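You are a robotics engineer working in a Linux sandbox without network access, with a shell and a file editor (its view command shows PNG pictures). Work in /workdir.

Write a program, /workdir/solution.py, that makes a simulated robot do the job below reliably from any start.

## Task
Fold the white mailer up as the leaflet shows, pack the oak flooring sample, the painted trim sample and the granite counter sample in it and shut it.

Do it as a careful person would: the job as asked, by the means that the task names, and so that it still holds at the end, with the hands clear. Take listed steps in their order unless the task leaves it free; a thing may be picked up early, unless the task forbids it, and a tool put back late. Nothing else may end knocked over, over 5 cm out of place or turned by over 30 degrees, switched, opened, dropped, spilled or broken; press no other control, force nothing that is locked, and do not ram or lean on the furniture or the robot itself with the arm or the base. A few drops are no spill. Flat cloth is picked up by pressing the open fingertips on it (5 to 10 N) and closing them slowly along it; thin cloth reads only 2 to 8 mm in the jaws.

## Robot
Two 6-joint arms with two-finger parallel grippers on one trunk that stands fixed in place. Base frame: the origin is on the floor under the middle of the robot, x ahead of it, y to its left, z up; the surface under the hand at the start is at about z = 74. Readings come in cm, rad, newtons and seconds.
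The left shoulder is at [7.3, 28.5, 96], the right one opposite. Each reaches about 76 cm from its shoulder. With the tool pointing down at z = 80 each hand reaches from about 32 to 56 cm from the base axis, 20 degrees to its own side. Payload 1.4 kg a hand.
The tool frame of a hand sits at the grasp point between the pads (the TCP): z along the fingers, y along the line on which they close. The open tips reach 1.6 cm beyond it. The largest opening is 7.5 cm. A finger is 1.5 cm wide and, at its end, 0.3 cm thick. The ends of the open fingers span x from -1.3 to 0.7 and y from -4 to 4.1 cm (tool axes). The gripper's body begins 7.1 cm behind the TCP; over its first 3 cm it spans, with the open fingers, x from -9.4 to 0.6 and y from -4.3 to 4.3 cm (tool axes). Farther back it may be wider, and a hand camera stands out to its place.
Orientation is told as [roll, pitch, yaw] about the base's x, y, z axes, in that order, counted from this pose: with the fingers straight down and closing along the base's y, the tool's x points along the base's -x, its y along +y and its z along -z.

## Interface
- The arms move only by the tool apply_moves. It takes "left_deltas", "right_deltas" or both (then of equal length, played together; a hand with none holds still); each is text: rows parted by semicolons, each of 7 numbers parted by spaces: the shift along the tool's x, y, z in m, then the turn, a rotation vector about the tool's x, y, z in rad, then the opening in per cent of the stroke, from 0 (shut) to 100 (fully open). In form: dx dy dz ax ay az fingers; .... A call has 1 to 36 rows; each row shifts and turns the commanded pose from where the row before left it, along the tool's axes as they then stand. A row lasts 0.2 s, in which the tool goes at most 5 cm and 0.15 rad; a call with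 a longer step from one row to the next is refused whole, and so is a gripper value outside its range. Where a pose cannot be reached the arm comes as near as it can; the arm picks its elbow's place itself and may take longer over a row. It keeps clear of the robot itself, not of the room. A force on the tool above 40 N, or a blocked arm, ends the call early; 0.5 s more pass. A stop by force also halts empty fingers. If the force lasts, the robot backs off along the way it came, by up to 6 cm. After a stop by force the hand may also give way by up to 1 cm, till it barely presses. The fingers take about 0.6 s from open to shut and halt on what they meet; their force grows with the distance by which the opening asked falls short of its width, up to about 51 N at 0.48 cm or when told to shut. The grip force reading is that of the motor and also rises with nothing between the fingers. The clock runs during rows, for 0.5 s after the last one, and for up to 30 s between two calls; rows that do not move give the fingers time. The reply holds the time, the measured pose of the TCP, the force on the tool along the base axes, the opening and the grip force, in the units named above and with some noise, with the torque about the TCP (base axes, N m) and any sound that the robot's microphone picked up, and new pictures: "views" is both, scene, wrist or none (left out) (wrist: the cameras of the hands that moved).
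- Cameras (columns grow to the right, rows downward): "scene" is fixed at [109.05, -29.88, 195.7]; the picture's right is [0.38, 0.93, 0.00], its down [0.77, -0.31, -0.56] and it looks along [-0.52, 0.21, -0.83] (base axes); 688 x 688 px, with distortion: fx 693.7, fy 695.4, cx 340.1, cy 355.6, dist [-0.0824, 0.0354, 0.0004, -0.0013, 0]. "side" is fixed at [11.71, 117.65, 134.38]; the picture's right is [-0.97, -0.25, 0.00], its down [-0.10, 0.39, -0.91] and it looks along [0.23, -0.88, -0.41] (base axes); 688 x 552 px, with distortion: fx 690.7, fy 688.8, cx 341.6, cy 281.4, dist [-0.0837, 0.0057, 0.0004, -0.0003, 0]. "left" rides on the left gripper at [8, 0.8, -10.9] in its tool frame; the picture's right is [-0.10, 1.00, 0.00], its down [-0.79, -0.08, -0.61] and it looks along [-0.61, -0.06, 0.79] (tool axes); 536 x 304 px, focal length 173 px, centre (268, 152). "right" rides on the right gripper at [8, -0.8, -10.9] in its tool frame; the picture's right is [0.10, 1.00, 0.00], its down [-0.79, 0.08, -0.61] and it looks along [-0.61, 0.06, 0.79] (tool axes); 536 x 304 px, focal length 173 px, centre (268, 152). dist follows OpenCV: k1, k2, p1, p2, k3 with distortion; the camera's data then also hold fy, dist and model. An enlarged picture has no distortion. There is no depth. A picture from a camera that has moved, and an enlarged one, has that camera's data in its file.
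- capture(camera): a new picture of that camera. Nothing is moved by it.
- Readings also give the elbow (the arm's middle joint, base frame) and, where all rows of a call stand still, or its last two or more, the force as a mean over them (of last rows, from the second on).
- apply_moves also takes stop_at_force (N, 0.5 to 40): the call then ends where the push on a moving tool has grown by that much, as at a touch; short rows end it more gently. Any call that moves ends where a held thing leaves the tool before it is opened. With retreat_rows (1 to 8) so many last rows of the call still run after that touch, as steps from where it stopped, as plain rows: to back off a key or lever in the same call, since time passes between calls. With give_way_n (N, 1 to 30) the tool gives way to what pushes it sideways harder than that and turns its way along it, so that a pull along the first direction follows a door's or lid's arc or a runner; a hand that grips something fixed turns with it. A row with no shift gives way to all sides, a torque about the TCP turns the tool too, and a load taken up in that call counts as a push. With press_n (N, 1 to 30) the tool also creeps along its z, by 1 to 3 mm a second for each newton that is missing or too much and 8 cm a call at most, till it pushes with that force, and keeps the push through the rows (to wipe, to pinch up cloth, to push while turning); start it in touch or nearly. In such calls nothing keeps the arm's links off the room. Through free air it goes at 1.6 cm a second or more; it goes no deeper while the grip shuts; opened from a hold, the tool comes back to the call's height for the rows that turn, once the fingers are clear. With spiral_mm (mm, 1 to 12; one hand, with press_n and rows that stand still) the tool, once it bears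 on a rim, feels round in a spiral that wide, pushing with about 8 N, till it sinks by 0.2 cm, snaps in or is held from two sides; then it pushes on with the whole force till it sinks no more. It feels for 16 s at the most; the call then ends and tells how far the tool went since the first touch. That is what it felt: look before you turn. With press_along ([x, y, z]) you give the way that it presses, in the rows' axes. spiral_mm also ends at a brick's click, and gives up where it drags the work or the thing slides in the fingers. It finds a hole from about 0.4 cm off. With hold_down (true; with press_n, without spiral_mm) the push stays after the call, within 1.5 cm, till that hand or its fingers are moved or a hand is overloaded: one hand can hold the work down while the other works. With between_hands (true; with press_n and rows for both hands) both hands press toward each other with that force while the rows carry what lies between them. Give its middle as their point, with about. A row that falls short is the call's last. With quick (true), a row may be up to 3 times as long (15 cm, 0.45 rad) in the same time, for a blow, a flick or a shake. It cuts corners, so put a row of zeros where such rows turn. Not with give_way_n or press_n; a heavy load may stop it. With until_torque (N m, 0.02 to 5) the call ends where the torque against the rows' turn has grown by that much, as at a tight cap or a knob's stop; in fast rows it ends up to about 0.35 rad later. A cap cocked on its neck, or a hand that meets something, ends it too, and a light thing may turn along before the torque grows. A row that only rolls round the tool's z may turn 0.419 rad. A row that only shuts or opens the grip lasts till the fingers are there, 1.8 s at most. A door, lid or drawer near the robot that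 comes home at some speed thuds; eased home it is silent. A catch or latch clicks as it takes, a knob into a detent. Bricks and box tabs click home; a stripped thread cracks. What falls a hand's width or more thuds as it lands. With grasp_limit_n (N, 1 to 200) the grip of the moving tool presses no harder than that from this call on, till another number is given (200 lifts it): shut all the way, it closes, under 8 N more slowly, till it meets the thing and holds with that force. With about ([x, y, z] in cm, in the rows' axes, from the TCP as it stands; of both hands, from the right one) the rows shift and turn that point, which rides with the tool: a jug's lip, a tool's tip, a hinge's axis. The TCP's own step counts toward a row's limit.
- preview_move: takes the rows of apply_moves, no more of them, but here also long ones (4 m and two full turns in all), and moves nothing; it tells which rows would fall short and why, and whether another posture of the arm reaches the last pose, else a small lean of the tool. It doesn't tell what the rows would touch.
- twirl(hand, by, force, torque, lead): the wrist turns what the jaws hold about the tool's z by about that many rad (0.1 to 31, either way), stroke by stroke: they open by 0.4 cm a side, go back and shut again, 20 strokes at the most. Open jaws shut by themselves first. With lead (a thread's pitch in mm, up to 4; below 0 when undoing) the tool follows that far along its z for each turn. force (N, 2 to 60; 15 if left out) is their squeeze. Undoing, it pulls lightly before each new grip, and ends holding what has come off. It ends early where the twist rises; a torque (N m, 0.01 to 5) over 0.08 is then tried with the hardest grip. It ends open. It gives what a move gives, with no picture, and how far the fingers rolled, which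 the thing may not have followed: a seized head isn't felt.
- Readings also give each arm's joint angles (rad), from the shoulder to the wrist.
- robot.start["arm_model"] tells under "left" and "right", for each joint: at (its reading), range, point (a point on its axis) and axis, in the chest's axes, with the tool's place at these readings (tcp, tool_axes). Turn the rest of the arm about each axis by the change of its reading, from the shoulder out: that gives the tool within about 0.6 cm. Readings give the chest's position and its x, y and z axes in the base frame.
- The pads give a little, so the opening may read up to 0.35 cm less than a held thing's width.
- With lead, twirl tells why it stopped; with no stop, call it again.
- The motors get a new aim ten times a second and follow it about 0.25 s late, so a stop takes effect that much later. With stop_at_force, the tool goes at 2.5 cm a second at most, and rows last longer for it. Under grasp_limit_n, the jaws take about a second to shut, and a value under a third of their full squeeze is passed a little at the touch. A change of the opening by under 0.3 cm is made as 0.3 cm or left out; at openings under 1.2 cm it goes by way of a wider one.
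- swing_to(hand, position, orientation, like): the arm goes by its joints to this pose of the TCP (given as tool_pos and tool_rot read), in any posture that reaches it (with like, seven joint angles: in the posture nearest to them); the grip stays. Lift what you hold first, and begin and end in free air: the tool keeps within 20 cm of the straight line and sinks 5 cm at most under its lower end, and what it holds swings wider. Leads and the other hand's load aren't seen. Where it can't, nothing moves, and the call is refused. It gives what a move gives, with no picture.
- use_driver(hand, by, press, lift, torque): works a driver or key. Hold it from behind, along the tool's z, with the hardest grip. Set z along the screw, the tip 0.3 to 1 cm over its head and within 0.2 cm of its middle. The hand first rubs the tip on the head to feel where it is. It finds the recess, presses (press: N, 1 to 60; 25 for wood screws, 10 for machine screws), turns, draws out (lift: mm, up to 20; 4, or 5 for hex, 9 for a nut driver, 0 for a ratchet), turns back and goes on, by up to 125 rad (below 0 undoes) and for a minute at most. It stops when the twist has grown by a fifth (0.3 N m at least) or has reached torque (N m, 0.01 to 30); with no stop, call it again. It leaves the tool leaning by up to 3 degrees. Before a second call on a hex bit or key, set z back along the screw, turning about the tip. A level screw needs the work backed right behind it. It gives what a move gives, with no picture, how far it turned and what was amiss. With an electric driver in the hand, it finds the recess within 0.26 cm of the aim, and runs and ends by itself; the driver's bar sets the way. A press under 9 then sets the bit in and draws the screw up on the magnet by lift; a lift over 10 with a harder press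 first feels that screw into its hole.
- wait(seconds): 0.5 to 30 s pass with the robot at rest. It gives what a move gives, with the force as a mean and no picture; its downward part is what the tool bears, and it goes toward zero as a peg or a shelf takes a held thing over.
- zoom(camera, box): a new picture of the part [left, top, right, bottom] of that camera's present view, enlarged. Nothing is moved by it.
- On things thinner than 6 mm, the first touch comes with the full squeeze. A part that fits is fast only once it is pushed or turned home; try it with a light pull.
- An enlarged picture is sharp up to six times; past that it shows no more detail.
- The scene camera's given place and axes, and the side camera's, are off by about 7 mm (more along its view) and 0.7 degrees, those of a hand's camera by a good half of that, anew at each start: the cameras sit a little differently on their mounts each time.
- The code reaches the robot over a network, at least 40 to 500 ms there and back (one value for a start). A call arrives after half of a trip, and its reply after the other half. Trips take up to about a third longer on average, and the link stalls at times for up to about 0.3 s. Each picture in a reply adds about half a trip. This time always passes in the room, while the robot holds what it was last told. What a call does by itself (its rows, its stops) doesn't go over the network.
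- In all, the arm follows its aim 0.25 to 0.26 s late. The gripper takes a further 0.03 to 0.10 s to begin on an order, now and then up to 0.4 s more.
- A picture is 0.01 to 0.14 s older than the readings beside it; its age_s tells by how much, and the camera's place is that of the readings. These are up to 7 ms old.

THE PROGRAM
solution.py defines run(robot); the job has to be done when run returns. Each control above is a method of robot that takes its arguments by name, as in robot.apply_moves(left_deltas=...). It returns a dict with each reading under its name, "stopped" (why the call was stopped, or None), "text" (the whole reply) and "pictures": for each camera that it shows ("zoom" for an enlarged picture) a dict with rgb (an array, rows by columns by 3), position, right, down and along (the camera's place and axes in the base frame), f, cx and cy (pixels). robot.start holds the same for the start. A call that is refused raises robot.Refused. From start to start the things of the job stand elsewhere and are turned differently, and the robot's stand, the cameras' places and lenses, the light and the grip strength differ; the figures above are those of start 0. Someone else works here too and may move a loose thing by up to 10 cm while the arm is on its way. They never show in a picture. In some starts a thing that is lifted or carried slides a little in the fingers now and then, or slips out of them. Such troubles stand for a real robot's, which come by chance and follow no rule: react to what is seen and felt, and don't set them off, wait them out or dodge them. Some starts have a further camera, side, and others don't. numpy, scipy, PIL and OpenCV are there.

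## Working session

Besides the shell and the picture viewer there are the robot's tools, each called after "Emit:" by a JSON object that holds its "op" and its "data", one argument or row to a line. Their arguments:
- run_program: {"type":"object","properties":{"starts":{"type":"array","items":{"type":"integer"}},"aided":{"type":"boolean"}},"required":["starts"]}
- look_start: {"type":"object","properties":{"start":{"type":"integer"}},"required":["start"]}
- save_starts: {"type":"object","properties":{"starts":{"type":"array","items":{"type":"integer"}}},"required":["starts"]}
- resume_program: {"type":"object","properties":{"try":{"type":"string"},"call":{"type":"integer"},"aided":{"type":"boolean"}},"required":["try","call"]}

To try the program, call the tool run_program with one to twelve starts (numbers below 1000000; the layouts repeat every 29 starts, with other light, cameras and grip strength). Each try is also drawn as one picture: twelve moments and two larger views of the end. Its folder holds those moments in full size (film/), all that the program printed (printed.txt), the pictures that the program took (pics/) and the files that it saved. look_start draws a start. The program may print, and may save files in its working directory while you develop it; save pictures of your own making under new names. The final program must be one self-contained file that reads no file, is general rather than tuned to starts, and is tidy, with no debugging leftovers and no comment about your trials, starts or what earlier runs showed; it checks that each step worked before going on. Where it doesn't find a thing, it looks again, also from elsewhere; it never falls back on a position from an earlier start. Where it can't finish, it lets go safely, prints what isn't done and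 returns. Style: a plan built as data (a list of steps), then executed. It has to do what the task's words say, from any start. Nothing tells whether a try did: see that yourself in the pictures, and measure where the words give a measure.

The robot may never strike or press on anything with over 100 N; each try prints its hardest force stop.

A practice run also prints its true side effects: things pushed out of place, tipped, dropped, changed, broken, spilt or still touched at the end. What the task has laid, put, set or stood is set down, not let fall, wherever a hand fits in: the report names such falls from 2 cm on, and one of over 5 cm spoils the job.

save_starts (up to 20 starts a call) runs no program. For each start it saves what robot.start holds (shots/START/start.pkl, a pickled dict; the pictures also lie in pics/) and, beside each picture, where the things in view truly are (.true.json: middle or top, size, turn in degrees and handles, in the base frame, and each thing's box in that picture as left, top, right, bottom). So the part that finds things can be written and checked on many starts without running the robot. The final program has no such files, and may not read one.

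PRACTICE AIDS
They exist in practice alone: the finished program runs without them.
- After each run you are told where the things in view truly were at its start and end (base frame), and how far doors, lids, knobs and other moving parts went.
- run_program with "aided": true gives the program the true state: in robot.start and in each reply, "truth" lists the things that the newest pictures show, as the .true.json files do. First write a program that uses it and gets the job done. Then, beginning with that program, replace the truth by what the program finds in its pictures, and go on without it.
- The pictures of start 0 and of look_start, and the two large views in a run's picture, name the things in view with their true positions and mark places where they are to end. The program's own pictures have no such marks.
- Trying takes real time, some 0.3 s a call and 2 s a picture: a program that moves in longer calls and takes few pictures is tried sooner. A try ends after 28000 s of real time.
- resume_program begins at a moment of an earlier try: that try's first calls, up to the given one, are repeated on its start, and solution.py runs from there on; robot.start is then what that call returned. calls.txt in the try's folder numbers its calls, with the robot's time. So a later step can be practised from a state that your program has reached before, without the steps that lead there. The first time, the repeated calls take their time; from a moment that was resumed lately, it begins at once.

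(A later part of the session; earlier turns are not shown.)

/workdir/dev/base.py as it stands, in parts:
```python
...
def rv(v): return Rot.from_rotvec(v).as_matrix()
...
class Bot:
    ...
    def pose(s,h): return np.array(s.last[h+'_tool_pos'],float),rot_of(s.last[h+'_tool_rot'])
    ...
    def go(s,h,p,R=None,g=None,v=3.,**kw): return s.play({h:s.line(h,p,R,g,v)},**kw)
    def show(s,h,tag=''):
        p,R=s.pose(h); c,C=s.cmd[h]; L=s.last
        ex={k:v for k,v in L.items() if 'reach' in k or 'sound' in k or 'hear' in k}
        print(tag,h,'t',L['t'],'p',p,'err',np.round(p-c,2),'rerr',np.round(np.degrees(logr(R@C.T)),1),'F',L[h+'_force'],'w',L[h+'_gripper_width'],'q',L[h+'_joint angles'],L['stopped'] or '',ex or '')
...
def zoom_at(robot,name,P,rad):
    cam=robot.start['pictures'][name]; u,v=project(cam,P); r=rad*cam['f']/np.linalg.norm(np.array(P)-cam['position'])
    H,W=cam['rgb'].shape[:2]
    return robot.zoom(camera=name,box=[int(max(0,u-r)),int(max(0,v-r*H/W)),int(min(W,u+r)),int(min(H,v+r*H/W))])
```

Emit:
{"op": "run_program", "data": {
  "starts": [0]
}}

```text
start 0: the program ran to its end; ended at 64 s after 58 calls; force stops 0; side effects: none; picture: runs/004_start0/film.png
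truly, at the start (base frame, cm): white mailer middle [31.9, -15.1, 74.1], turned -69.0 degrees; oak flooring sample middle [43.6, 31.4, 74.8], turned 80.0 degrees; white mailer inside top [32.3, -15.0, 74.3], turned -69.0 degrees; painted trim sample middle [50.5, -41.6, 74.8], turned 10.0 degrees; granite counter sample middle [28.6, -39.9, 74.8], turned 11.0 degrees; white mailer left wall top middle [25.8, 0.5, 74.1], turned to 0.0 degrees (shut 90.0, open 0.0); white mailer left outer wall middle [27.2, -3.1, 74.1], turned to -0.0 degrees (shut 90.0, open 0.0); white mailer left inner wall middle [24.4, 4.1, 74.1], turned to 0.0 degrees (shut 90.0, open 0.0); white mailer left front ear middle [19.6, -7.7, 74.1], turned to -0.0 degrees (shut 90.0, open 0.0); white mailer left back ear middle [36.0, -1.3, 74.1], turned to 0.0 degrees (shut 90.0, open 0.0); white mailer right front ear middle [27.9, -28.9, 74.1], turned to -0.0 degrees (shut 90.0, open 0.0); white mailer front wall middle [23.6, -18.3, 74.1], turned to -0.0 degrees (shut 90.0, open 0.0); white mailer back wall middle [40.3, -11.8, 74.1], turned to -0.0 degrees (shut 90.0, open 0.0); white mailer left lid wing middle [44.5, 1.4, 74.1], turned to 0.0 degrees (shut 90.0, open 0.0); white mailer right outer wall middle [36.6, -27.1, 74.1], turned to -0.0 degrees (shut 90.0, open 0.0); white mailer right wall top middle [38.0, -30.7, 74.1], turned to 0.0 degrees (shut 90.0, open 0.0)
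truly, at the end (base frame, cm): white mailer middle [31.9, -15.1, 74.1], turned -69.0 degrees; oak flooring sample middle [43.6, 31.4, 74.8], turned 80.0 degrees; white mailer inside top [32.3, -15.0, 74.3], turned -69.0 degrees; painted trim sample middle [50.5, -41.6, 74.8], turned 10.0 degrees; granite counter sample middle [28.6, -39.9, 74.8], turned 11.0 degrees; white mailer left inner wall middle [24.4, 4.1, 74.1], turned to 0.0 degrees (shut 90.0, open 0.0); white mailer left lid wing middle [44.5, 1.4, 74.1], turned to 0.0 degrees (shut 90.0, open 0.0); white mailer left back ear middle [36.0, -1.3, 74.1], turned to 0.0 degrees (shut 90.0, open 0.0); white mailer left wall top middle [25.8, 0.5, 74.1], turned to 0.0 degrees (shut 90.0, open 0.0); white mailer right front ear middle [27.9, -28.9, 74.1], turned to -0.0 degrees (shut 90.0, open 0.0); white mailer right outer wall middle [36.6, -27.1, 74.1], turned to -0.0 degrees (shut 90.0, open 0.0); white mailer left outer wall middle [27.2, -3.1, 74.1], turned to -0.0 degrees (shut 90.0, open 0.0); white mailer front wall middle [23.6, -18.3, 74.1], turned to -0.0 degrees (shut 90.0, open 0.0); white mailer right wall top middle [38.0, -30.7, 74.1], turned to 0.0 degrees (shut 90.0, open 0.0); white mailer right inner wall middle [39.4, -34.3, 74.1], turned to 0.0 degrees (shut 90.0, open 0.0); white mailer right back ear middle [44.3, -22.5, 74.1], turned to 0.0 degrees (shut 90.0, open 0.0)
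truly, parts that move: white mailer left wall top turns from 90 (shut) to 0 (open) degrees: 0 at the start, 0 to 0 on the way, 0 at the end; white mailer left outer wall turns from 90 (shut) to 0 (open) degrees: -0 at the start, -0 to -0 on the way, -0 at the end; white mailer left inner wall turns from 90 (shut) to 0 (open) degrees: 0 at the start, 0 to 0 on the way, 0 at the end; white mailer left front ear turns from 90 (shut) to 0 (open) degrees: -0 at the start, -0 to -0 on the way, -0 at the end; white mailer left back ear turns from 90 (shut) to 0 (open) degrees: 0 at the start, 0 to 0 on the way, 0 at the end; white mailer right front ear turns from 90 (shut) to 0 (open) degrees: -0 at the start, -0 to -0 on the way, -0 at the end; white mailer front wall turns from 90 (shut) to 0 (open) degrees: -0 at the start, -0 to -0 on the way, -0 at the end; white mailer back wall turns from 90 (shut) to 0 (open) degrees: -0 at the start, -0 to -0 on the way, -0 at the end
[ 0.1  0.2 -0.1] F [1.5, -0.5, -1.1] w 0.0 q [0.229, 0.41, 0.0, 1.843, 0.894, 1.573, 0.225]  
[0, 0, 0.3] left t 49.7 p [35.92 22.   85.64] err [-0.08  0.   -0.36] rerr [ 0.1  0.4 -0.1] F [-3.5, 1.0, -1.0] w 0.0 q [0.23, 0.408, 0.0, 1.834, 0.906, 1.573, 0.229]  
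 left t 51.0 p [36.19 22.02 77.71] err [0.19 0.02 0.21] rerr [ 0.  -0.2  0.1] F [-2.0, 0.4, 2.4] w 0.0 q [0.227, 0.571, 0.0, 1.95, 0.616, 1.573, 0.229]  
down left t 52.0 p [36.11 21.99 77.32] err [ 0.11 -0.01  0.22] rerr [-0.  -0.3  0. ] F [1.0, 0.6, 0.1] w 0.0 q [0.229, 0.578, 0.0, 1.958, 0.6, 1.573, 0.229]  
down left t 52.9 p [36.15 22.   76.96] err [0.15 0.   0.26] rerr [-0.  -0.3  0. ] F [-0.5, 0.4, 0.6] w 0.0 q [0.229, 0.588, 0.0, 1.958, 0.59, 1.573, 0.229]  
down left t 53.9 p [36.04 22.03 76.57] err [0.04 0.03 0.27] rerr [-0.  -0.2  0. ] F [-2.4, 1.6, 1.4] w 0.0 q [0.229, 0.597, 0.0, 1.965, 0.576, 1.573, 0.229]  
down left t 54.8 p [36.1  22.04 76.13] err [0.1  0.04 0.23] rerr [ 0.  -0.2  0.1] F [-2.6, 0.4, 1.6] w 0.0 q [0.227, 0.611, 0.0, 1.963, 0.564, 1.573, 0.229]  
down left t 55.8 p [36.14 22.   75.74] err [0.14 0.   0.24] rerr [-0.  -0.2  0. ] F [-0.7, -0.3, 0.8] w 0.0 q [0.229, 0.621, 0.0, 1.967, 0.55, 1.573, 0.229]  
down left t 56.8 p [36.18 22.   75.59] err [0.18 0.   0.49] rerr [-0.  -0.3  0. ] F [-0.6, -0.2, 4.7] w 0.0 q [0.229, 0.625, 0.0, 1.967, 0.545, 1.573, 0.229]  
down left t 57.7 p [36.18 22.   75.58] err [0.18 0.   0.88] rerr [-0.  -0.3  0. ] F [-2.6, 0.2, 6.3] w 0.0 q [0.229, 0.627, 0.0, 1.965, 0.545, 1.573, 0.229]  
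down left t 58.7 p [36.17 21.99 75.58] err [ 0.17 -0.01  1.28] rerr [-0.  -0.3  0. ] F [-2.3, 0.3, 9.4] w 0.0 q [0.229, 0.627, 0.0, 1.965, 0.545, 1.573, 0.229]  
down left t 59.7 p [36.17 21.99 75.58] err [ 0.17 -0.01  1.68] rerr [-0.  -0.3  0. ] F [-2.8, 0.5, 11.9] w 0.0 q [0.229, 0.627, 0.0, 1.967, 0.545, 1.573, 0.229]  
down left t 60.6 p [36.18 21.97 75.58] err [ 0.18 -0.03  2.08] rerr [ 0.  -0.1  0. ] F [-2.5, -0.2, 13.9] w 0.0 q [0.229, 0.628, 0.0, 1.963, 0.548, 1.573, 0.23]  
down left t 61.6 p [36.17 21.97 75.58] err [ 0.17 -0.03  2.48] rerr [ 0. -0.  0.] F [-2.8, 1.3, 17.6] w 0.0 q [0.229, 0.628, 0.0, 1.962, 0.552, 1.573, 0.229]  
down left t 62.5 p [36.18 21.97 75.58] err [ 0.18 -0.03  2.88] rerr [ 0.1  0.1 -0. ] F [-3.7, 1.3, 20.4] w 0.0 q [0.229, 0.632, 0.0, 1.958, 0.555, 1.573, 0.229]  
 left t 64.3 p [35.78 22.07 85.6 ] err [-0.22  0.07 -0.4 ] rerr [ 0.1  0.2 -0.1] F [-1.0, 0.4, -2.5] w 0.0 q [0.229, 0.403, 0.0, 1.845, 0.899, 1.571, 0.227]
```

```bash
cd /workdir; head -38 runs/004_start0/printed.txt | cut -c1-150; python3 -c "
import pickle,cv2,numpy as np
o=pickle.load(open('runs/004_start0/out.pkl','rb'))
ims=[cv2.resize((255*(p['rgb'][...,::-1]/255.)**0.6).astype('u1'),(688,552)) for p,_ in o[:6]]
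cv2.imwrite('pics/g.png',np.vstack([np.hstack(ims[:3]),np.hstack(ims[3:])]))"
```

```text
go left t 2.5 p [36.02 22.08 86.06] err [0.02 0.08 0.06] rerr [ 0.5 -0.1  0.3] F [1.8, -1.2, 0.9] w 7.49 q [0.23, 0.4, 0.0, 1.829, 0.915, 1.58, 0.234]
hold left t 3.9 p [36.02 22.1  86.05] err [0.02 0.1  0.05] rerr [0.5 0.  0.2] F [-0.6, -0.6, 1.1] w 7.49 q [0.229, 0.4, 0.0, 1.827, 0.915, 1.58, 0.234
go left t 5.6 p [36.03 22.08 86.03] err [0.03 0.08 0.03] rerr [ 0.2  0.  -0. ] F [0.9, 0.4, 1.0] w 0.0 q [0.229, 0.4, 0.0, 1.829, 0.913, 1.574, 0.227]
hold left t 7.0 p [36.02 22.08 86.03] err [0.02 0.08 0.03] rerr [ 0.2  0.  -0. ] F [0.0, -0.6, 0.2] w 0.0 q [0.229, 0.4, 0.0, 1.829, 0.913, 1.574, 0.2
go left t 9.9 p [36.01 21.91 85.9 ] err [ 0.01 -0.09 -0.1 ] rerr [ 0.1  0.4 -0.2] F [-0.8, -0.5, 0.0] w 0.0 q [0.126, 0.288, 0.0, 1.991, 0.869, 1.573,
hold left t 11.2 p [36.01 21.91 85.9 ] err [ 0.01 -0.09 -0.1 ] rerr [ 0.1  0.3 -0.3] F [0.2, -0.2, -0.7] w 0.0 q [0.126, 0.288, 0.0, 1.991, 0.867, 1.5
go left t 13.2 p [35.98 21.99 85.89] err [-0.02 -0.01 -0.11] rerr [ 0.   0.1 -0.5] F [-2.4, 1.2, -0.1] w 7.49 q [0.124, 0.208, 0.0, 2.093, 0.843, 1.57
hold left t 14.5 p [35.98 22.01 85.9 ] err [-0.02  0.01 -0.1 ] rerr [ 0.1  0.1 -0.3] F [0.6, 0.2, -0.1] w 7.49 q [0.124, 0.208, 0.0, 2.093, 0.843, 1.5
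go left t 16.3 p [35.97 22.04 85.93] err [-0.03  0.04 -0.07] rerr [0.1 0.1 0.1] F [0.5, 0.3, -0.8] w 0.0 q [0.122, 0.208, 0.0, 2.094, 0.843, 1.573, 1.
hold left t 17.6 p [35.98 22.04 85.94] err [-0.02  0.04 -0.06] rerr [0.1 0.1 0.1] F [-0.5, -0.1, 0.0] w 0.0 q [0.122, 0.208, 0.0, 2.094, 0.843, 1.573,
go left t 22.4 p [36.03 21.98 85.83] err [ 0.03 -0.02 -0.17] rerr [0.1 0.1 0.5] F [3.2, -1.7, -1.3] w 0.0 q [0.325, 0.393, 0.0, 1.85, 0.902, 1.571, -0
hold left t 23.7 p [36.01 22.   85.81] err [ 0.01  0.   -0.19] rerr [0.1 0.1 0.6] F [0.9, 0.0, 0.5] w 0.0 q [0.325, 0.393, 0.0, 1.85, 0.902, 1.573, -0
[0.3, 0, 0] left t 27.4 p [36.14 21.94 85.98] err [-0.16 -0.06 -0.02] rerr [ 0.1 -0.  -0.4] F [-5.2, 1.3, -0.3] w 0.0 q [0.23, 0.405, 0.0, 1.824, 0.91
[0.3, 0, 0] left t 28.6 p [36.59 22.03 86.02] err [-0.01  0.03  0.02] rerr [-0.  -0.3 -0.1] F [-2.0, 0.9, 0.7] w 0.0 q [0.225, 0.415, 0.0, 1.806, 0.91
[0.3, 0, 0] left t 29.5 p [36.89 21.98 86.02] err [-0.01 -0.02  0.02] rerr [-0.  -0.4 -0.1] F [-1.7, 0.4, 0.5] w 0.0 q [0.225, 0.424, 0.0, 1.794, 0.91
[0.3, 0, 0] left t 30.5 p [37.26 21.97 86.04] err [ 0.06 -0.03  0.04] rerr [-0.  -0.4  0. ] F [-1.2, 0.1, -0.5] w 0.0 q [0.222, 0.436, 0.0, 1.775, 0.9
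[-0.3, 0, 0] left t 31.4 p [36.95 22.02 85.84] err [ 0.05  0.02 -0.16] rerr [ 0.1 -0.   0. ] F [0.7, 0.2, -0.4] w 0.0 q [0.223, 0.435, 0.0, 1.785, 0.9
[-0.3, 0, 0] left t 32.4 p [36.56 22.05 85.8 ] err [-0.04  0.05 -0.2 ] rerr [ 0.1  0.4 -0.1] F [0.6, -0.8, -0.6] w 0.0 q [0.225, 0.428, 0.0, 1.801, 0.
[-0.3, 0, 0] left t 33.4 p [36.24 22.1  85.81] err [-0.06  0.1  -0.19] rerr [ 0.1  0.4 -0.1] F [2.1, -0.9, -1.4] w 0.0 q [0.225, 0.417, 0.0, 1.815, 0.
[-0.3, 0, 0] left t 34.4 p [35.94 22.11 85.85] err [-0.06  0.11 -0.15] rerr [ 0.1  0.4 -0.1] F [4.6, -1.1, -0.5] w 0.0 q [0.227, 0.407, 0.0, 1.831, 0.
[0, 0.3, 0] left t 35.4 p [35.91 22.28 85.83] err [-0.09 -0.02 -0.17] rerr [ 0.1  0.4 -0.1] F [1.9, -1.0, -0.1] w 0.0 q [0.222, 0.403, 0.0, 1.836, 0.9
[0, 0.3, 0] left t 36.3 p [35.93 22.6  85.77] err [-0.07  0.   -0.23] rerr [0.2 0.4 0.1] F [1.3, -0.6, -0.8] w 0.0 q [0.213, 0.403, 0.0, 1.836, 0.909,
[0, 0.3, 0] left t 37.3 p [35.98 22.91 85.89] err [-0.02  0.01 -0.11] rerr [ 0.1  0.3 -0. ] F [1.2, -0.4, -0.6] w 0.0 q [0.204, 0.4, 0.0, 1.838, 0.909
[0, 0.3, 0] left t 38.2 p [35.97 23.17 85.83] err [-0.03 -0.03 -0.17] rerr [ 0.1  0.3 -0. ] F [1.0, -0.4, -0.4] w 0.0 q [0.197, 0.4, 0.0, 1.841, 0.908
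[0, -0.3, 0] left t 39.2 p [35.93 23.   85.83] err [-0.07  0.1  -0.17] rerr [ 0.1  0.3 -0.1] F [2.2, -0.4, -1.6] w 0.0 q [0.202, 0.398, 0.0, 1.841, 0.
[0, -0.3, 0] left t 40.1 p [35.87 22.75 85.83] err [-0.13  0.15 -0.17] rerr [ 0.1  0.3 -0.2] F [1.0, 0.0, 0.0] w 0.0 q [0.209, 0.398, 0.0, 1.841, 0.90
[0, -0.3, 0] left t 41.1 p [35.91 22.42 85.91] err [-0.09  0.12 -0.09] rerr [ 0.1  0.2 -0.2] F [-0.1, -0.3, -0.7] w 0.0 q [0.218, 0.398, 0.0, 1.838, 0
[0, -0.3, 0] left t 42.0 p [35.87 22.08 85.92] err [-0.13  0.08 -0.08] rerr [ 0.1  0.1 -0.2] F [-1.7, 0.5, -1.2] w 0.0 q [0.229, 0.398, 0.0, 1.836, 0.
[0, 0, -0.3] left t 43.0 p [36.02 22.07 85.9 ] err [0.02 0.07 0.2 ] rerr [-0.  -0.3 -0.2] F [-0.2, -0.3, 1.1] w 0.0 q [0.227, 0.398, 0.0, 1.838, 0.902
[0, 0, -0.3] left t 43.9 p [36.04 22.04 85.61] err [0.04 0.04 0.21] rerr [-0.  -0.3 -0.2] F [1.5, -0.3, 0.6] w 0.0 q [0.229, 0.401, 0.0, 1.845, 0.89, 
[0, 0, -0.3] left t 44.9 p [36.04 22.03 85.34] err [0.04 0.03 0.24] rerr [-0.  -0.2 -0.2] F [0.8, 0.4, -0.1] w 0.0 q [0.229, 0.408, 0.0, 1.847, 0.881,
[0, 0, -0.3] left t 45.8 p [36.09 22.02 85.02] err [0.09 0.02 0.22] rerr [-0.  -0.3 -0.2] F [-0.3, -0.4, 1.0] w 0.0 q [0.229, 0.415, 0.0, 1.85, 0.871,
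[0, 0, 0.3] left t 46.8 p [35.98 22.02 85.  ] err [-0.02  0.02 -0.1 ] rerr [ 0.  -0.  -0.2] F [-0.5, 0.2, -0.1] w 0.0 q [0.229, 0.415, 0.0, 1.852, 0.8
[0, 0, 0.3] left t 47.8 p [35.91 22.07 85.09] err [-0.09  0.07 -0.31] rerr [ 0.1  0.3 -0.1] F [-0.2, -0.7, -1.1] w 0.0 q [0.227, 0.415, 0.0, 1.85, 0.8
[0, 0, 0.3] left t 48.7 p [35.91 22.06 85.42] err [-0.09  0.06 -0.28] rerr [ 0.1  0.2 -0.1] F [1.5, -0.5, -1.1] w 0.0 q [0.229, 0.41, 0.0, 1.843, 0.89
[0, 0, 0.3] left t 49.7 p [35.92 22.   85.64] err [-0.08  0.   -0.36] rerr [ 0.1  0.4 -0.1] F [-3.5, 1.0, -1.0] w 0.0 q [0.23, 0.408, 0.0, 1.834, 0.90
 left t 51.0 p [36.19 22.02 77.71] err [0.19 0.02 0.21] rerr [ 0.  -0.2  0.1] F [-2.0, 0.4, 2.4] w 0.0 q [0.227, 0.571, 0.0, 1.95, 0.616, 1.573, 0.229
down left t 52.0 p [36.11 21.99 77.32] err [ 0.11 -0.01  0.22] rerr [-0.  -0.3  0. ] F [1.0, 0.6, 0.1] w 0.0 q [0.229, 0.578, 0.0, 1.958, 0.6, 1.573, 
```

View /workdir/pics/g.png

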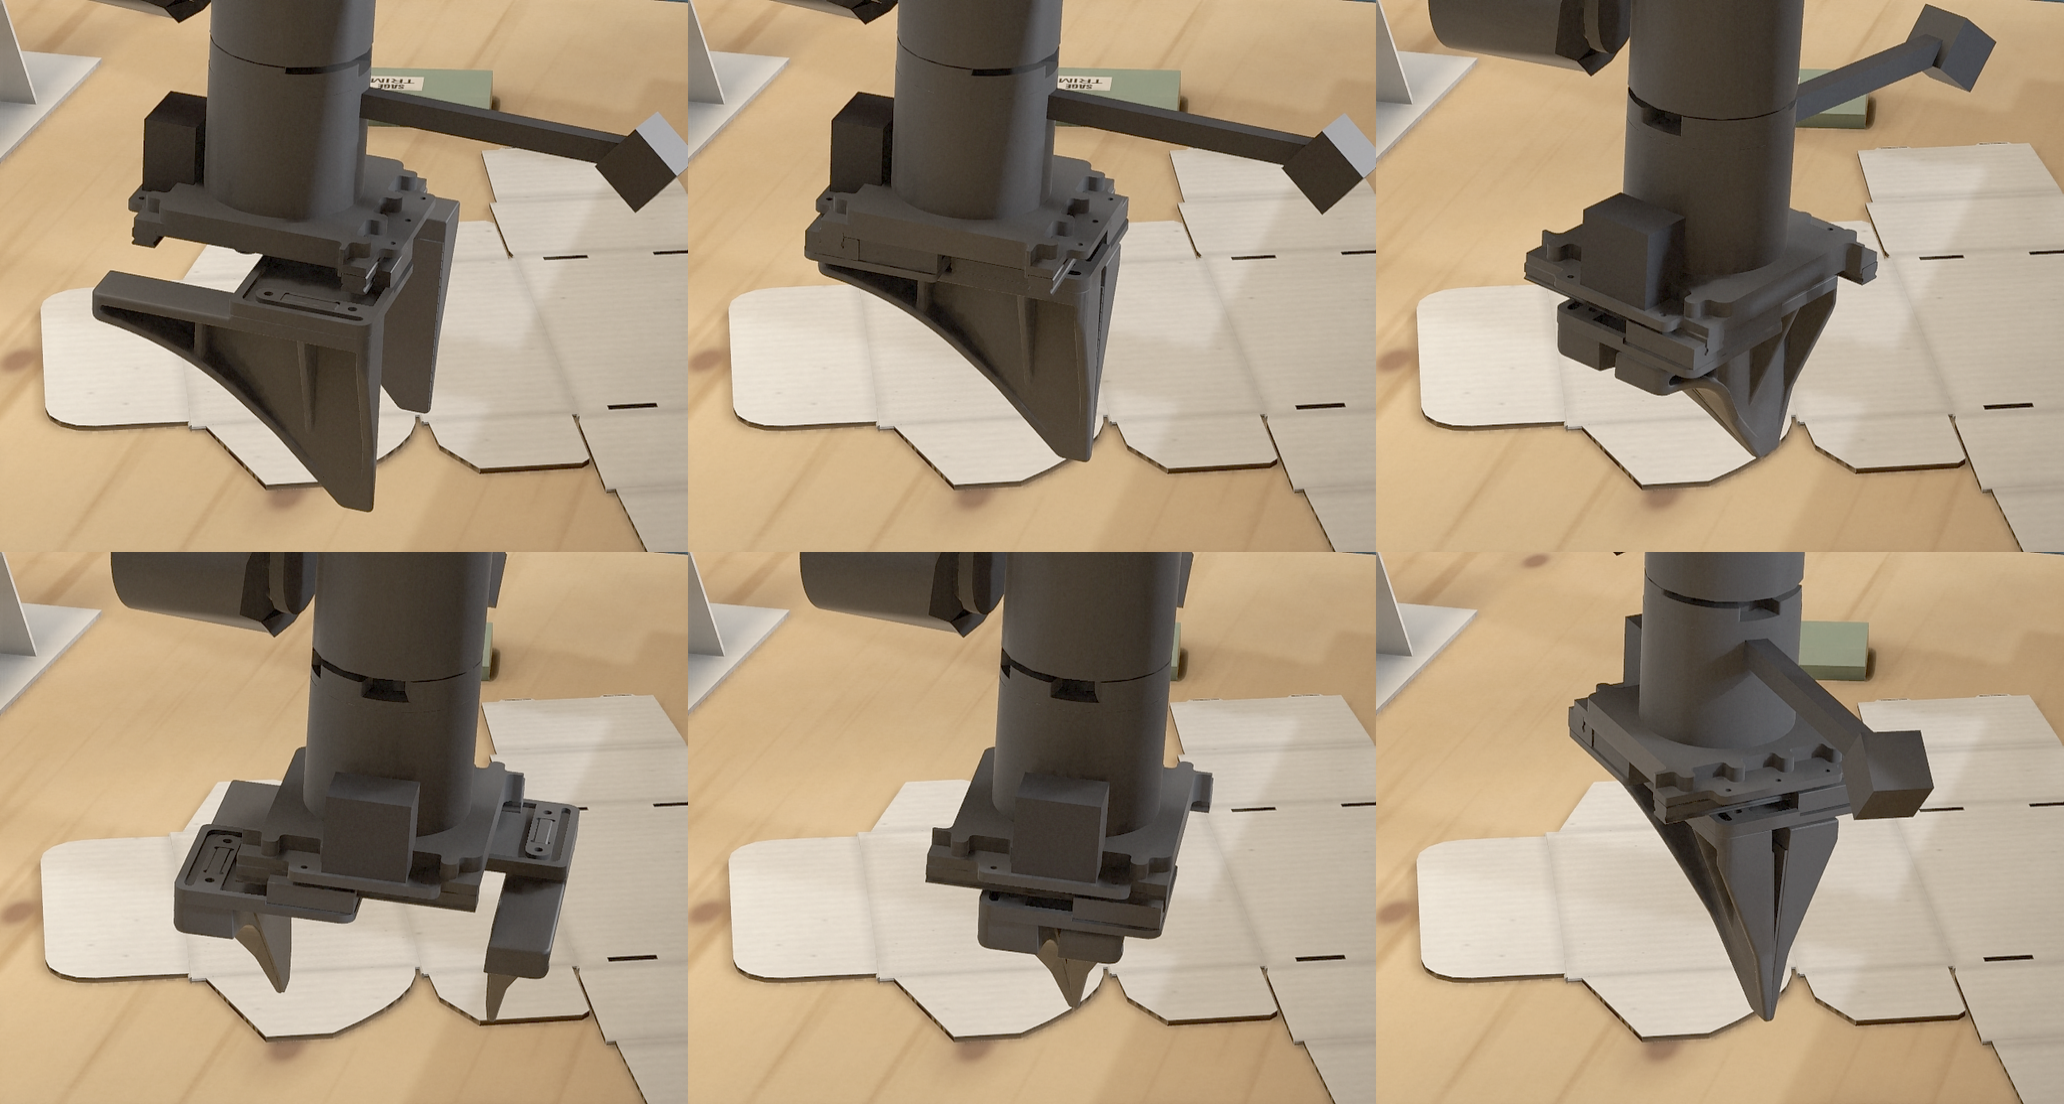

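```bash
cd /workdir
cat >> dev/base.py <<'E'
def Rz(a): return rv([0,0,a])
def frame(z,y):
    z=np.array(z,float); z/=np.linalg.norm(z); y=np.array(y,float); y-=z*(y@z); y/=np.linalg.norm(y)
    return np.column_stack([np.cross(y,z),y,z])
class Box:
    def __init__(s,b): s.b=b; s.T={}; s.upd(b.last)
    def upd(s,r):
        for t in r.get('truth') or []: s.T[t['name']]=t
        m=s.T['white mailer']; s.c=np.array([*m['centre'][:2],74.]); s.R=Rz(np.radians(m['yaw']+90))
    def w(s,p): return s.c+s.R@np.array(p,float)
    def loc(s,p): return s.R.T@(np.array(p,float)-s.c)
    def ang(s,tag='',r=None):
        r=r or s.b.last; T={t['name']:t for t in r.get('truth') or []}
        m=T.get('white mailer',{})
        print('  ANG',tag,m.get('centre'),m.get('yaw'),m.get('tilt'),{n[13:].replace('left ','L').replace('right ','R').replace(' wall',''):round(t['now']) for n,t in sorted(T.items()) if 'now' in t and 'mailer' in n and abs(t['now'])>.5})
TIP=np.array([-.3,0,1.6])
def tipgo(b,B,h,p,R,g=None,v=3.,tip=TIP,**kw):
    Rw=B.R@R; return b.go(h,B.w(p)-Rw@tip,Rw,g,v,**kw)
def tipof(b,B,h,tip=TIP):
    p,R=b.pose(h); return np.round(B.loc(p+R@tip),2)
E
cat dev/base.py > solution.py; cat >> solution.py <<'E'
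def run(robot):
    b=Bot(robot); B=Box(b); L,Rr='left','right'; n=[0]
    def snap(tag,P=(0,12,3),rad=16):
        r=zoom_at(robot,'side',B.w(P),rad); B.ang(tag,r); cv2.imwrite('s%02d.png'%n[0],r['pictures']['zoom']['rgb'][...,::-1]); n[0]+=1
    D=frame([0,0,-1],[0,1,0])
    t=np.radians(25); RL=frame([0,-np.sin(t),-np.cos(t)],[0,1,0]); tip=np.array([-.3,3.75,1.6])
    tipgo(b,B,L,[0,26,6],RL,100,tip=tip)
    RH=frame([0,.3,-1],[0,1,0])
    tipgo(b,B,Rr,[0,-3,5],RH,0); tipgo(b,B,Rr,[0,-3,-1.7],RH,0,v=1); b.show(Rr)
    tipgo(b,B,L,[0,25.5,-0.3],RL,v=1,tip=tip); b.show(L); print(tipof(b,B,L,tip)); snap('down')
    for y in (24.2,23.6,23.0):
        tipgo(b,B,L,[0,y,-.2],RL,v=.4,tip=tip); b.show(L); print(tipof(b,B,L,tip))
    snap('push')
    for y,z in ((22.8,1),(22.3,2.2),(20,3),(16,4),(12,5),(9.3,5.5),(7,5)):
        tipgo(b,B,L,[0,y,z],RL,v=.5,tip=tip); b.show(L); print(tipof(b,B,L,tip)); snap(str((y,z)))
    tipgo(b,B,L,[0,22,6],RL,v=1,tip=tip); snap('rel')
    robot.wait(seconds=10); snap('rel10')
E
cat > dev/mont.py <<'E'
import sys,glob,cv2,numpy as np
d=sorted(glob.glob('/workdir/runs/*'))[-1] if len(sys.argv)<2 or sys.argv[1]=='-' else glob.glob('/workdir/runs/'+sys.argv[1]+'*')[0]
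pat=sys.argv[2] if len(sys.argv)>2 else 's[0-9]*.png'
nc=int(sys.argv[3]) if len(sys.argv)>3 else 4
W=int(sys.argv[4]) if len(sys.argv)>4 else 400
fs=sorted(sum((glob.glob(d+'/'+p) for p in pat.split(',')),[]))
ims=[]
for f in fs:
    im=cv2.imread(f); H=int(W*0.8); k=min(W/im.shape[1],H/im.shape[0]); im=cv2.resize(im,None,fx=k,fy=k,interpolation=cv2.INTER_AREA)
    im=(255*(im/255.)**0.8).astype('u1'); o=np.zeros((H,W,3),'u1'); o[:im.shape[0],:im.shape[1]]=im[:H,:W]
    cv2.putText(o,f.split('/')[-1][:-4],(3,16),0,0.55,(0,255,255),2); ims.append(o)
while len(ims)%nc: ims.append(ims[0]*0)
cv2.imwrite('/workdir/pics/m.png',np.vstack([np.hstack(ims[i:i+nc]) for i in range(0,len(ims),nc)])); print(d,len(fs))
E
```

```text
(no output)
```

Emit:
{"op": "run_program", "data": {
  "starts": [7],
  "aided": true
}}

```text
start 7: the program ran to its end; ended at 39 s after 27 calls; force stops 0; side effects: sample box is still touched; picture: runs/005_start7/film.png
truly, at the start (base frame, cm): white mailer middle [36.2, -7.3, 74.1], turned -95.0 degrees; oak flooring sample middle [52.5, 18.7, 74.8], turned -169.0 degrees; white mailer inside top [36.6, -7.4, 74.3], turned -95.0 degrees; painted trim sample middle [49.7, -33.7, 74.8], turned -134.0 degrees; granite counter sample middle [33.1, -37.6, 74.8], turned 133.0 degrees; white mailer left front ear middle [28.5, 4.8, 74.1], turned to -0.0 degrees (shut 90.0, open 0.0); white mailer front wall middle [27.3, -6.5, 74.1], turned to 0.0 degrees (shut 90.0, open 0.0); white mailer left outer wall middle [37.4, 5.5, 74.1], turned to -0.0 degrees (shut 90.0, open 0.0); white mailer right inner wall middle [34.3, -27.9, 74.1], turned to 0.0 degrees (shut 90.0, open 0.0); white mailer left wall top middle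 [37.8, 9.4, 74.1], turned to 0.0 degrees (shut 90.0, open 0.0); white mailer right wall top middle [34.6, -24.0, 74.1], turned to 0.0 degrees (shut 90.0, open 0.0); white mailer right outer wall middle [35.0, -20.2, 74.1], turned to -0.0 degrees (shut 90.0, open 0.0); white mailer left inner wall middle [38.2, 13.2, 74.1], turned to 0.0 degrees (shut 90.0, open 0.0); white mailer right back ear middle [43.9, -19.5, 74.1], turned to 0.0 degrees (shut 90.0, open 0.0); white mailer right front ear middle [26.4, -17.8, 74.1], turned to -0.0 degrees (shut 90.0, open 0.0); white mailer left back ear middle [46.1, 3.2, 74.1], turned to 0.0 degrees (shut 90.0, open 0.0)
truly, at the end (base frame, cm): white mailer middle [36.2, -7.3, 74.1], turned -95.0 degrees; oak flooring sample middle [52.5, 18.7, 74.8], turned -169.0 degrees; white mailer inside top [36.6, -7.4, 74.3], turned -95.0 degrees; painted trim sample middle [49.7, -33.7, 74.8], turned -134.0 degrees; granite counter sample middle [33.1, -37.6, 74.8], turned 133.0 degrees; white mailer left inner wall middle [38.2, 13.2, 74.1], turned to 0.0 degrees (shut 90.0, open 0.0); white mailer left wall top middle [37.8, 9.4, 74.1], turned to -0.0 degrees (shut 90.0, open 0.0); white mailer front wall middle [27.3, -6.5, 74.1], turned to 0.0 degrees (shut 90.0, open 0.0); white mailer right outer wall middle [35.0, -20.2, 74.1], turned to 0.0 degrees (shut 90.0, open 0.0); white mailer back wall middle [45.2, -8.2, 74.1], turned to -0.0 degrees (shut 90.0, open 0.0); white mailer left outer wall middle [37.4, 5.5, 74.1], turned to 0.0 degrees (shut 90.0, open 0.0); white mailer right front ear middle [26.4, -17.8, 74.1], turned to 0.0 degrees (shut 90.0, open 0.0); white mailer right back ear middle [43.9, -19.5, 74.2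], turned to 0.0 degrees (shut 90.0, open 0.0); white mailer right wall top middle [34.6, -24.0, 74.1], turned to -0.0 degrees (shut 90.0, open 0.0); white mailer left front ear middle [28.5, 4.9, 74.2], turned to 0.0 degrees (shut 90.0, open 0.0); white mailer left back ear middle [46.1, 3.2, 74.2], turned to 0.0 degrees (shut 90.0, open 0.0)
truly, parts that move: white mailer left front ear turns from 90 (shut) to 0 (open) degrees: -0 at the start, -0 to -0 on the way, 0 at the end; white mailer front wall turns from 90 (shut) to 0 (open) degrees: 0 at the start, 0 to 0 on the way, 0 at the end; white mailer left outer wall turns from 90 (shut) to 0 (open) degrees: -0 at the start, -0 to -0 on the way, 0 at the end; white mailer right inner wall turns from 90 (shut) to 0 (open) degrees: 0 at the start, 0 to 0 on the way, -0 at the end; white mailer left wall top turns from 90 (shut) to 0 (open) degrees: 0 at the start, 0 to 0 on the way, -0 at the end; white mailer right wall top turns from 90 (shut) to 0 (open) degrees: 0 at the start, 0 to 0 on the way, -0 at the end; white mailer right outer wall turns from 90 (shut) to 0 (open) degrees: -0 at the start, -0 to -0 on the way, 0 at the end; white mailer left inner wall turns from 90 (shut) to 0 (open) degrees: 0 at the start, 0 to 0 on the way, 0 at the end
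12.3] w 0.0 q [0.391, 0.651, 0.0, 1.962, 0.387, 1.306, 0.497]  
 left t 8.4 p [38.01 15.61 77.04] err [0.12 0.19 0.31] rerr [ 0.1 -0.5  0.2] F [-3.4, 2.4, 4.5] w 7.5 q [0.209, 0.677, 0.0, 1.873, 0.525, 1.143, 0.138]  
[1.200e-01 2.571e+01 2.000e-02]
  ANG down [36.2, -7.3, 74.1] -95.0 0 {}
 left t 9.9 p [37.91 15.01 77.01] err [0.14 0.89 0.18] rerr [ 1.5 -0.3  0.6] F [0.0, 2.2, 2.8] w 7.5 q [0.232, 0.677, 0.0, 1.869, 0.524, 1.166, 0.169]  
[ 0.04 25.18  0.05]
 left t 10.9 p [37.78 14.15 76.99] err [0.06 0.63 0.16] rerr [ 1.7 -0.3  0.1] F [-3.1, 2.0, 2.4] w 7.5 q [0.258, 0.681, 0.0, 1.862, 0.522, 1.171, 0.188]  
[1.000e-02 2.432e+01 4.000e-02]
 left t 11.8 p [37.7  13.66 77.04] err [0.03 0.73 0.21] rerr [ 1.5 -0.2  0.2] F [-2.4, 1.6, 2.2] w 7.5 q [0.269, 0.681, 0.0, 1.862, 0.518, 1.168, 0.202]  
[-0.04 23.81  0.08]
  ANG push [36.2, -7.3, 74.1] -95.0 0 {}
 left t 13.1 p [37.5  13.2  77.41] err [-0.15  0.47 -0.62] rerr [1.3 0.1 0. ] F [-1.7, 0.7, -0.9] w 7.5 q [0.281, 0.674, 0.0, 1.859, 0.529, 1.164, 0.211]  
[-0.2  23.32  0.44]
  ANG (22.8, 1) [36.2, -7.3, 74.1] -95.0 0 {}
 left t 14.3 p [37.58 12.66 78.67] err [-0.03  0.43 -0.56] rerr [ 1.1 -0.1  0.1] F [0.6, 0.9, -1.5] w 7.5 q [0.293, 0.646, 0.0, 1.845, 0.56, 1.164, 0.225]  
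[-0.07 22.79  1.69]
  ANG (22.3, 2.2) [36.2, -7.3, 74.1] -95.0 0 {}
 left t 16.0 p [37.35 10.26 79.58] err [-0.06  0.32 -0.45] rerr [0.8 0.  0. ] F [0.6, -0.6, -1.1] w 7.5 q [0.353, 0.635, 0.0, 1.819, 0.571, 1.164, 0.29]  
[-0.09 20.36  2.58]
  ANG (20, 3) [36.2, -7.3, 74.1] -95.0 0 {}
 left t 18.4 p [37.12  5.98 81.03] err [ 0.06  0.03 -0.  ] rerr [-0.2 -0.3  0. ] F [-0.7, 0.3, -0.4] w 7.5 q [0.449, 0.635, 0.0, 1.756, 0.579, 1.164, 0.394]  
[ 0.07 16.02  3.99]
  ANG (16, 4) [36.2, -7.3, 74.1] -95.0 0 {}
 left t 20.9 p [36.72  1.94 82.16] err [ 0.01 -0.03  0.13] rerr [-0.5 -0.4 -0.1] F [-1.8, 1.9, 1.2] w 7.5 q [0.539, 0.656, 0.0, 1.674, 0.602, 1.176, 0.49]  
[ 0.04 11.95  5.1 ]
  ANG (12, 5) [36.2, -7.3, 74.1] -95.0 0 {}
 left t 22.7 p [36.5  -0.71 82.67] err [0.03 0.01 0.14] rerr [-0.5 -0.2 -0.2] F [-5.5, 3.7, -0.4] w 7.5 q [0.595, 0.684, 0.0, 1.602, 0.623, 1.187, 0.548]  
[0.05 9.29 5.61]
  ANG (9.3, 5.5) [36.2, -7.3, 74.1] -95.0 0 {}
 left t 24.4 p [36.18 -2.99 82.1 ] err [-0.09  0.02  0.07] rerr [-0.2  0.  -0.1] F [-2.2, 1.4, 0.2] w 7.5 q [0.642, 0.731, 0.0, 1.545, 0.623, 1.199, 0.599]  
[-0.09  7.    5.06]
  ANG (7, 5) [36.2, -7.3, 74.1] -95.0 0 {}
  ANG rel [36.2, -7.3, 74.1] -95.0 0 {}
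  ANG rel10 [36.2, -7.3, 74.1] -95.0 0 {}
```

```bash
cd /workdir; python3 dev/mont.py; cat $(ls -d runs/*|tail -1)/printed.txt | sed 's/ q \[[^]]*\]//' | cut -c1-200
```

```text
/workdir/runs/005_start7 11
 right t 6.5 p [ 35.88 -10.78  75.63] err [ 0.28 -0.06  1.8 ] rerr [ 0.5 -0.   0. ] F [-1.6, -4.3, 12.3] w 0.0  
 left t 8.4 p [38.01 15.61 77.04] err [0.12 0.19 0.31] rerr [ 0.1 -0.5  0.2] F [-3.4, 2.4, 4.5] w 7.5  
[1.200e-01 2.571e+01 2.000e-02]
  ANG down [36.2, -7.3, 74.1] -95.0 0 {}
 left t 9.9 p [37.91 15.01 77.01] err [0.14 0.89 0.18] rerr [ 1.5 -0.3  0.6] F [0.0, 2.2, 2.8] w 7.5  
[ 0.04 25.18  0.05]
 left t 10.9 p [37.78 14.15 76.99] err [0.06 0.63 0.16] rerr [ 1.7 -0.3  0.1] F [-3.1, 2.0, 2.4] w 7.5  
[1.000e-02 2.432e+01 4.000e-02]
 left t 11.8 p [37.7  13.66 77.04] err [0.03 0.73 0.21] rerr [ 1.5 -0.2  0.2] F [-2.4, 1.6, 2.2] w 7.5  
[-0.04 23.81  0.08]
  ANG push [36.2, -7.3, 74.1] -95.0 0 {}
 left t 13.1 p [37.5  13.2  77.41] err [-0.15  0.47 -0.62] rerr [1.3 0.1 0. ] F [-1.7, 0.7, -0.9] w 7.5  
[-0.2  23.32  0.44]
  ANG (22.8, 1) [36.2, -7.3, 74.1] -95.0 0 {}
 left t 14.3 p [37.58 12.66 78.67] err [-0.03  0.43 -0.56] rerr [ 1.1 -0.1  0.1] F [0.6, 0.9, -1.5] w 7.5  
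[-0.07 22.79  1.69]
  ANG (22.3, 2.2) [36.2, -7.3, 74.1] -95.0 0 {}
 left t 16.0 p [37.35 10.26 79.58] err [-0.06  0.32 -0.45] rerr [0.8 0.  0. ] F [0.6, -0.6, -1.1] w 7.5  
[-0.09 20.36  2.58]
  ANG (20, 3) [36.2, -7.3, 74.1] -95.0 0 {}
 left t 18.4 p [37.12  5.98 81.03] err [ 0.06  0.03 -0.  ] rerr [-0.2 -0.3  0. ] F [-0.7, 0.3, -0.4] w 7.5  
[ 0.07 16.02  3.99]
  ANG (16, 4) [36.2, -7.3, 74.1] -95.0 0 {}
 left t 20.9 p [36.72  1.94 82.16] err [ 0.01 -0.03  0.13] rerr [-0.5 -0.4 -0.1] F [-1.8, 1.9, 1.2] w 7.5  
[ 0.04 11.95  5.1 ]
  ANG (12, 5) [36.2, -7.3, 74.1] -95.0 0 {}
 left t 22.7 p [36.5  -0.71 82.67] err [0.03 0.01 0.14] rerr [-0.5 -0.2 -0.2] F [-5.5, 3.7, -0.4] w 7.5  
[0.05 9.29 5.61]
  ANG (9.3, 5.5) [36.2, -7.3, 74.1] -95.0 0 {}
 left t 24.4 p [36.18 -2.99 82.1 ] err [-0.09  0.02  0.07] rerr [-0.2  0.  -0.1] F [-2.2, 1.4, 0.2] w 7.5  
[-0.09  7.    5.06]
  ANG (7, 5) [36.2, -7.3, 74.1] -95.0 0 {}
  ANG rel [36.2, -7.3, 74.1] -95.0 0 {}
  ANG rel10 [36.2, -7.3, 74.1] -95.0 0 {}
```

View /workdir/pics/m.png

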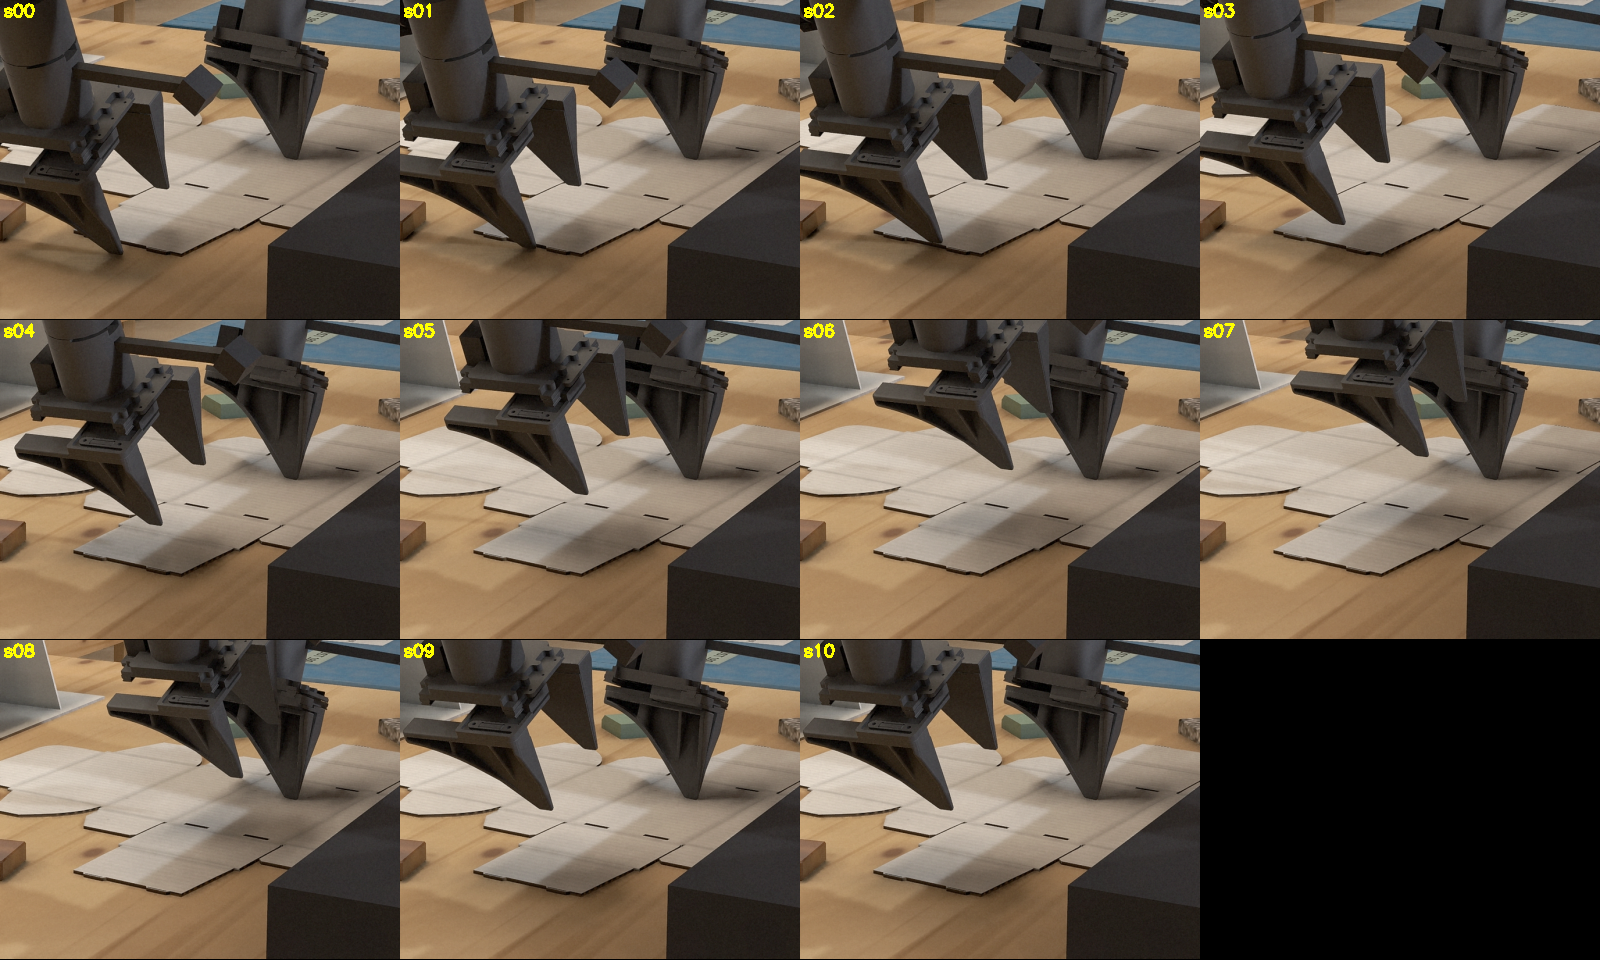

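```bash
cd /workdir; cat >> dev/base.py <<'E'
np.set_printoptions(suppress=True,precision=2)
import builtins
_logf=open('log.txt','w')
def print(*a): builtins.print(*a,file=_logf,flush=True)
class Snap:
    def __init__(s,robot,B): s.r=robot; s.B=B; s.n=0
    def __call__(s,tag,P=(0,8,3),rad=18,cam='side'):
        r=zoom_at(s.r,cam,s.B.w(P),rad); s.B.ang('%d %s'%(s.n,tag),r); cv2.imwrite('s%02d.png'%s.n,r['pictures']['zoom']['rgb'][...,::-1]); s.n+=1; return r
E
cat > dev/last.sh <<'E'
#!/bin/bash
cd /workdir; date; python3 dev/mont.py - "$@"; cat $(ls -d runs/*|tail -1)/log.txt | sed 's/ q \[[^]]*\]//' | cut -c1-220
E
chmod +x dev/last.sh
cat dev/base.py > solution.py; cat >> solution.py <<'E'
def run(robot):
    b=Bot(robot); B=Box(b); L,Rr='left','right'; snap=Snap(robot,B)
    t=np.radians(25); RL=frame([0,-np.sin(t),-np.cos(t)],[0,1,0]); tip=np.array([-.3,3.75,1.6])
    tipgo(b,B,L,[0,26,6],RL,100,tip=tip)
    RH=frame([0,.3,-1],[0,1,0])
    tipgo(b,B,Rr,[0,-3,5],RH,0); tipgo(b,B,Rr,[0,-3,-1.7],RH,0,v=1); b.show(Rr)
    tipgo(b,B,L,[0,25.5,-0.4],RL,v=1,tip=tip); b.show(L,tipof(b,B,L,tip))
    for y in (23,22,21,20.5):
        tipgo(b,B,L,[0,y,-.3],RL,v=.4,tip=tip); b.show(L,tipof(b,B,L,tip))
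    snap('push')
    for y,z in ((20.5,1),(20.5,2.2),(19,3),(16,4),(12,5),(9.3,5.5),(7,5)):
        tipgo(b,B,L,[0,y,z],RL,v=.5,tip=tip); b.show(L,tipof(b,B,L,tip)); snap(str((y,z)))
    tipgo(b,B,L,[0,22,6],RL,v=1,tip=tip); snap('rel')
    robot.wait(seconds=10); snap('rel10')
E
```

```text
(no output)
```

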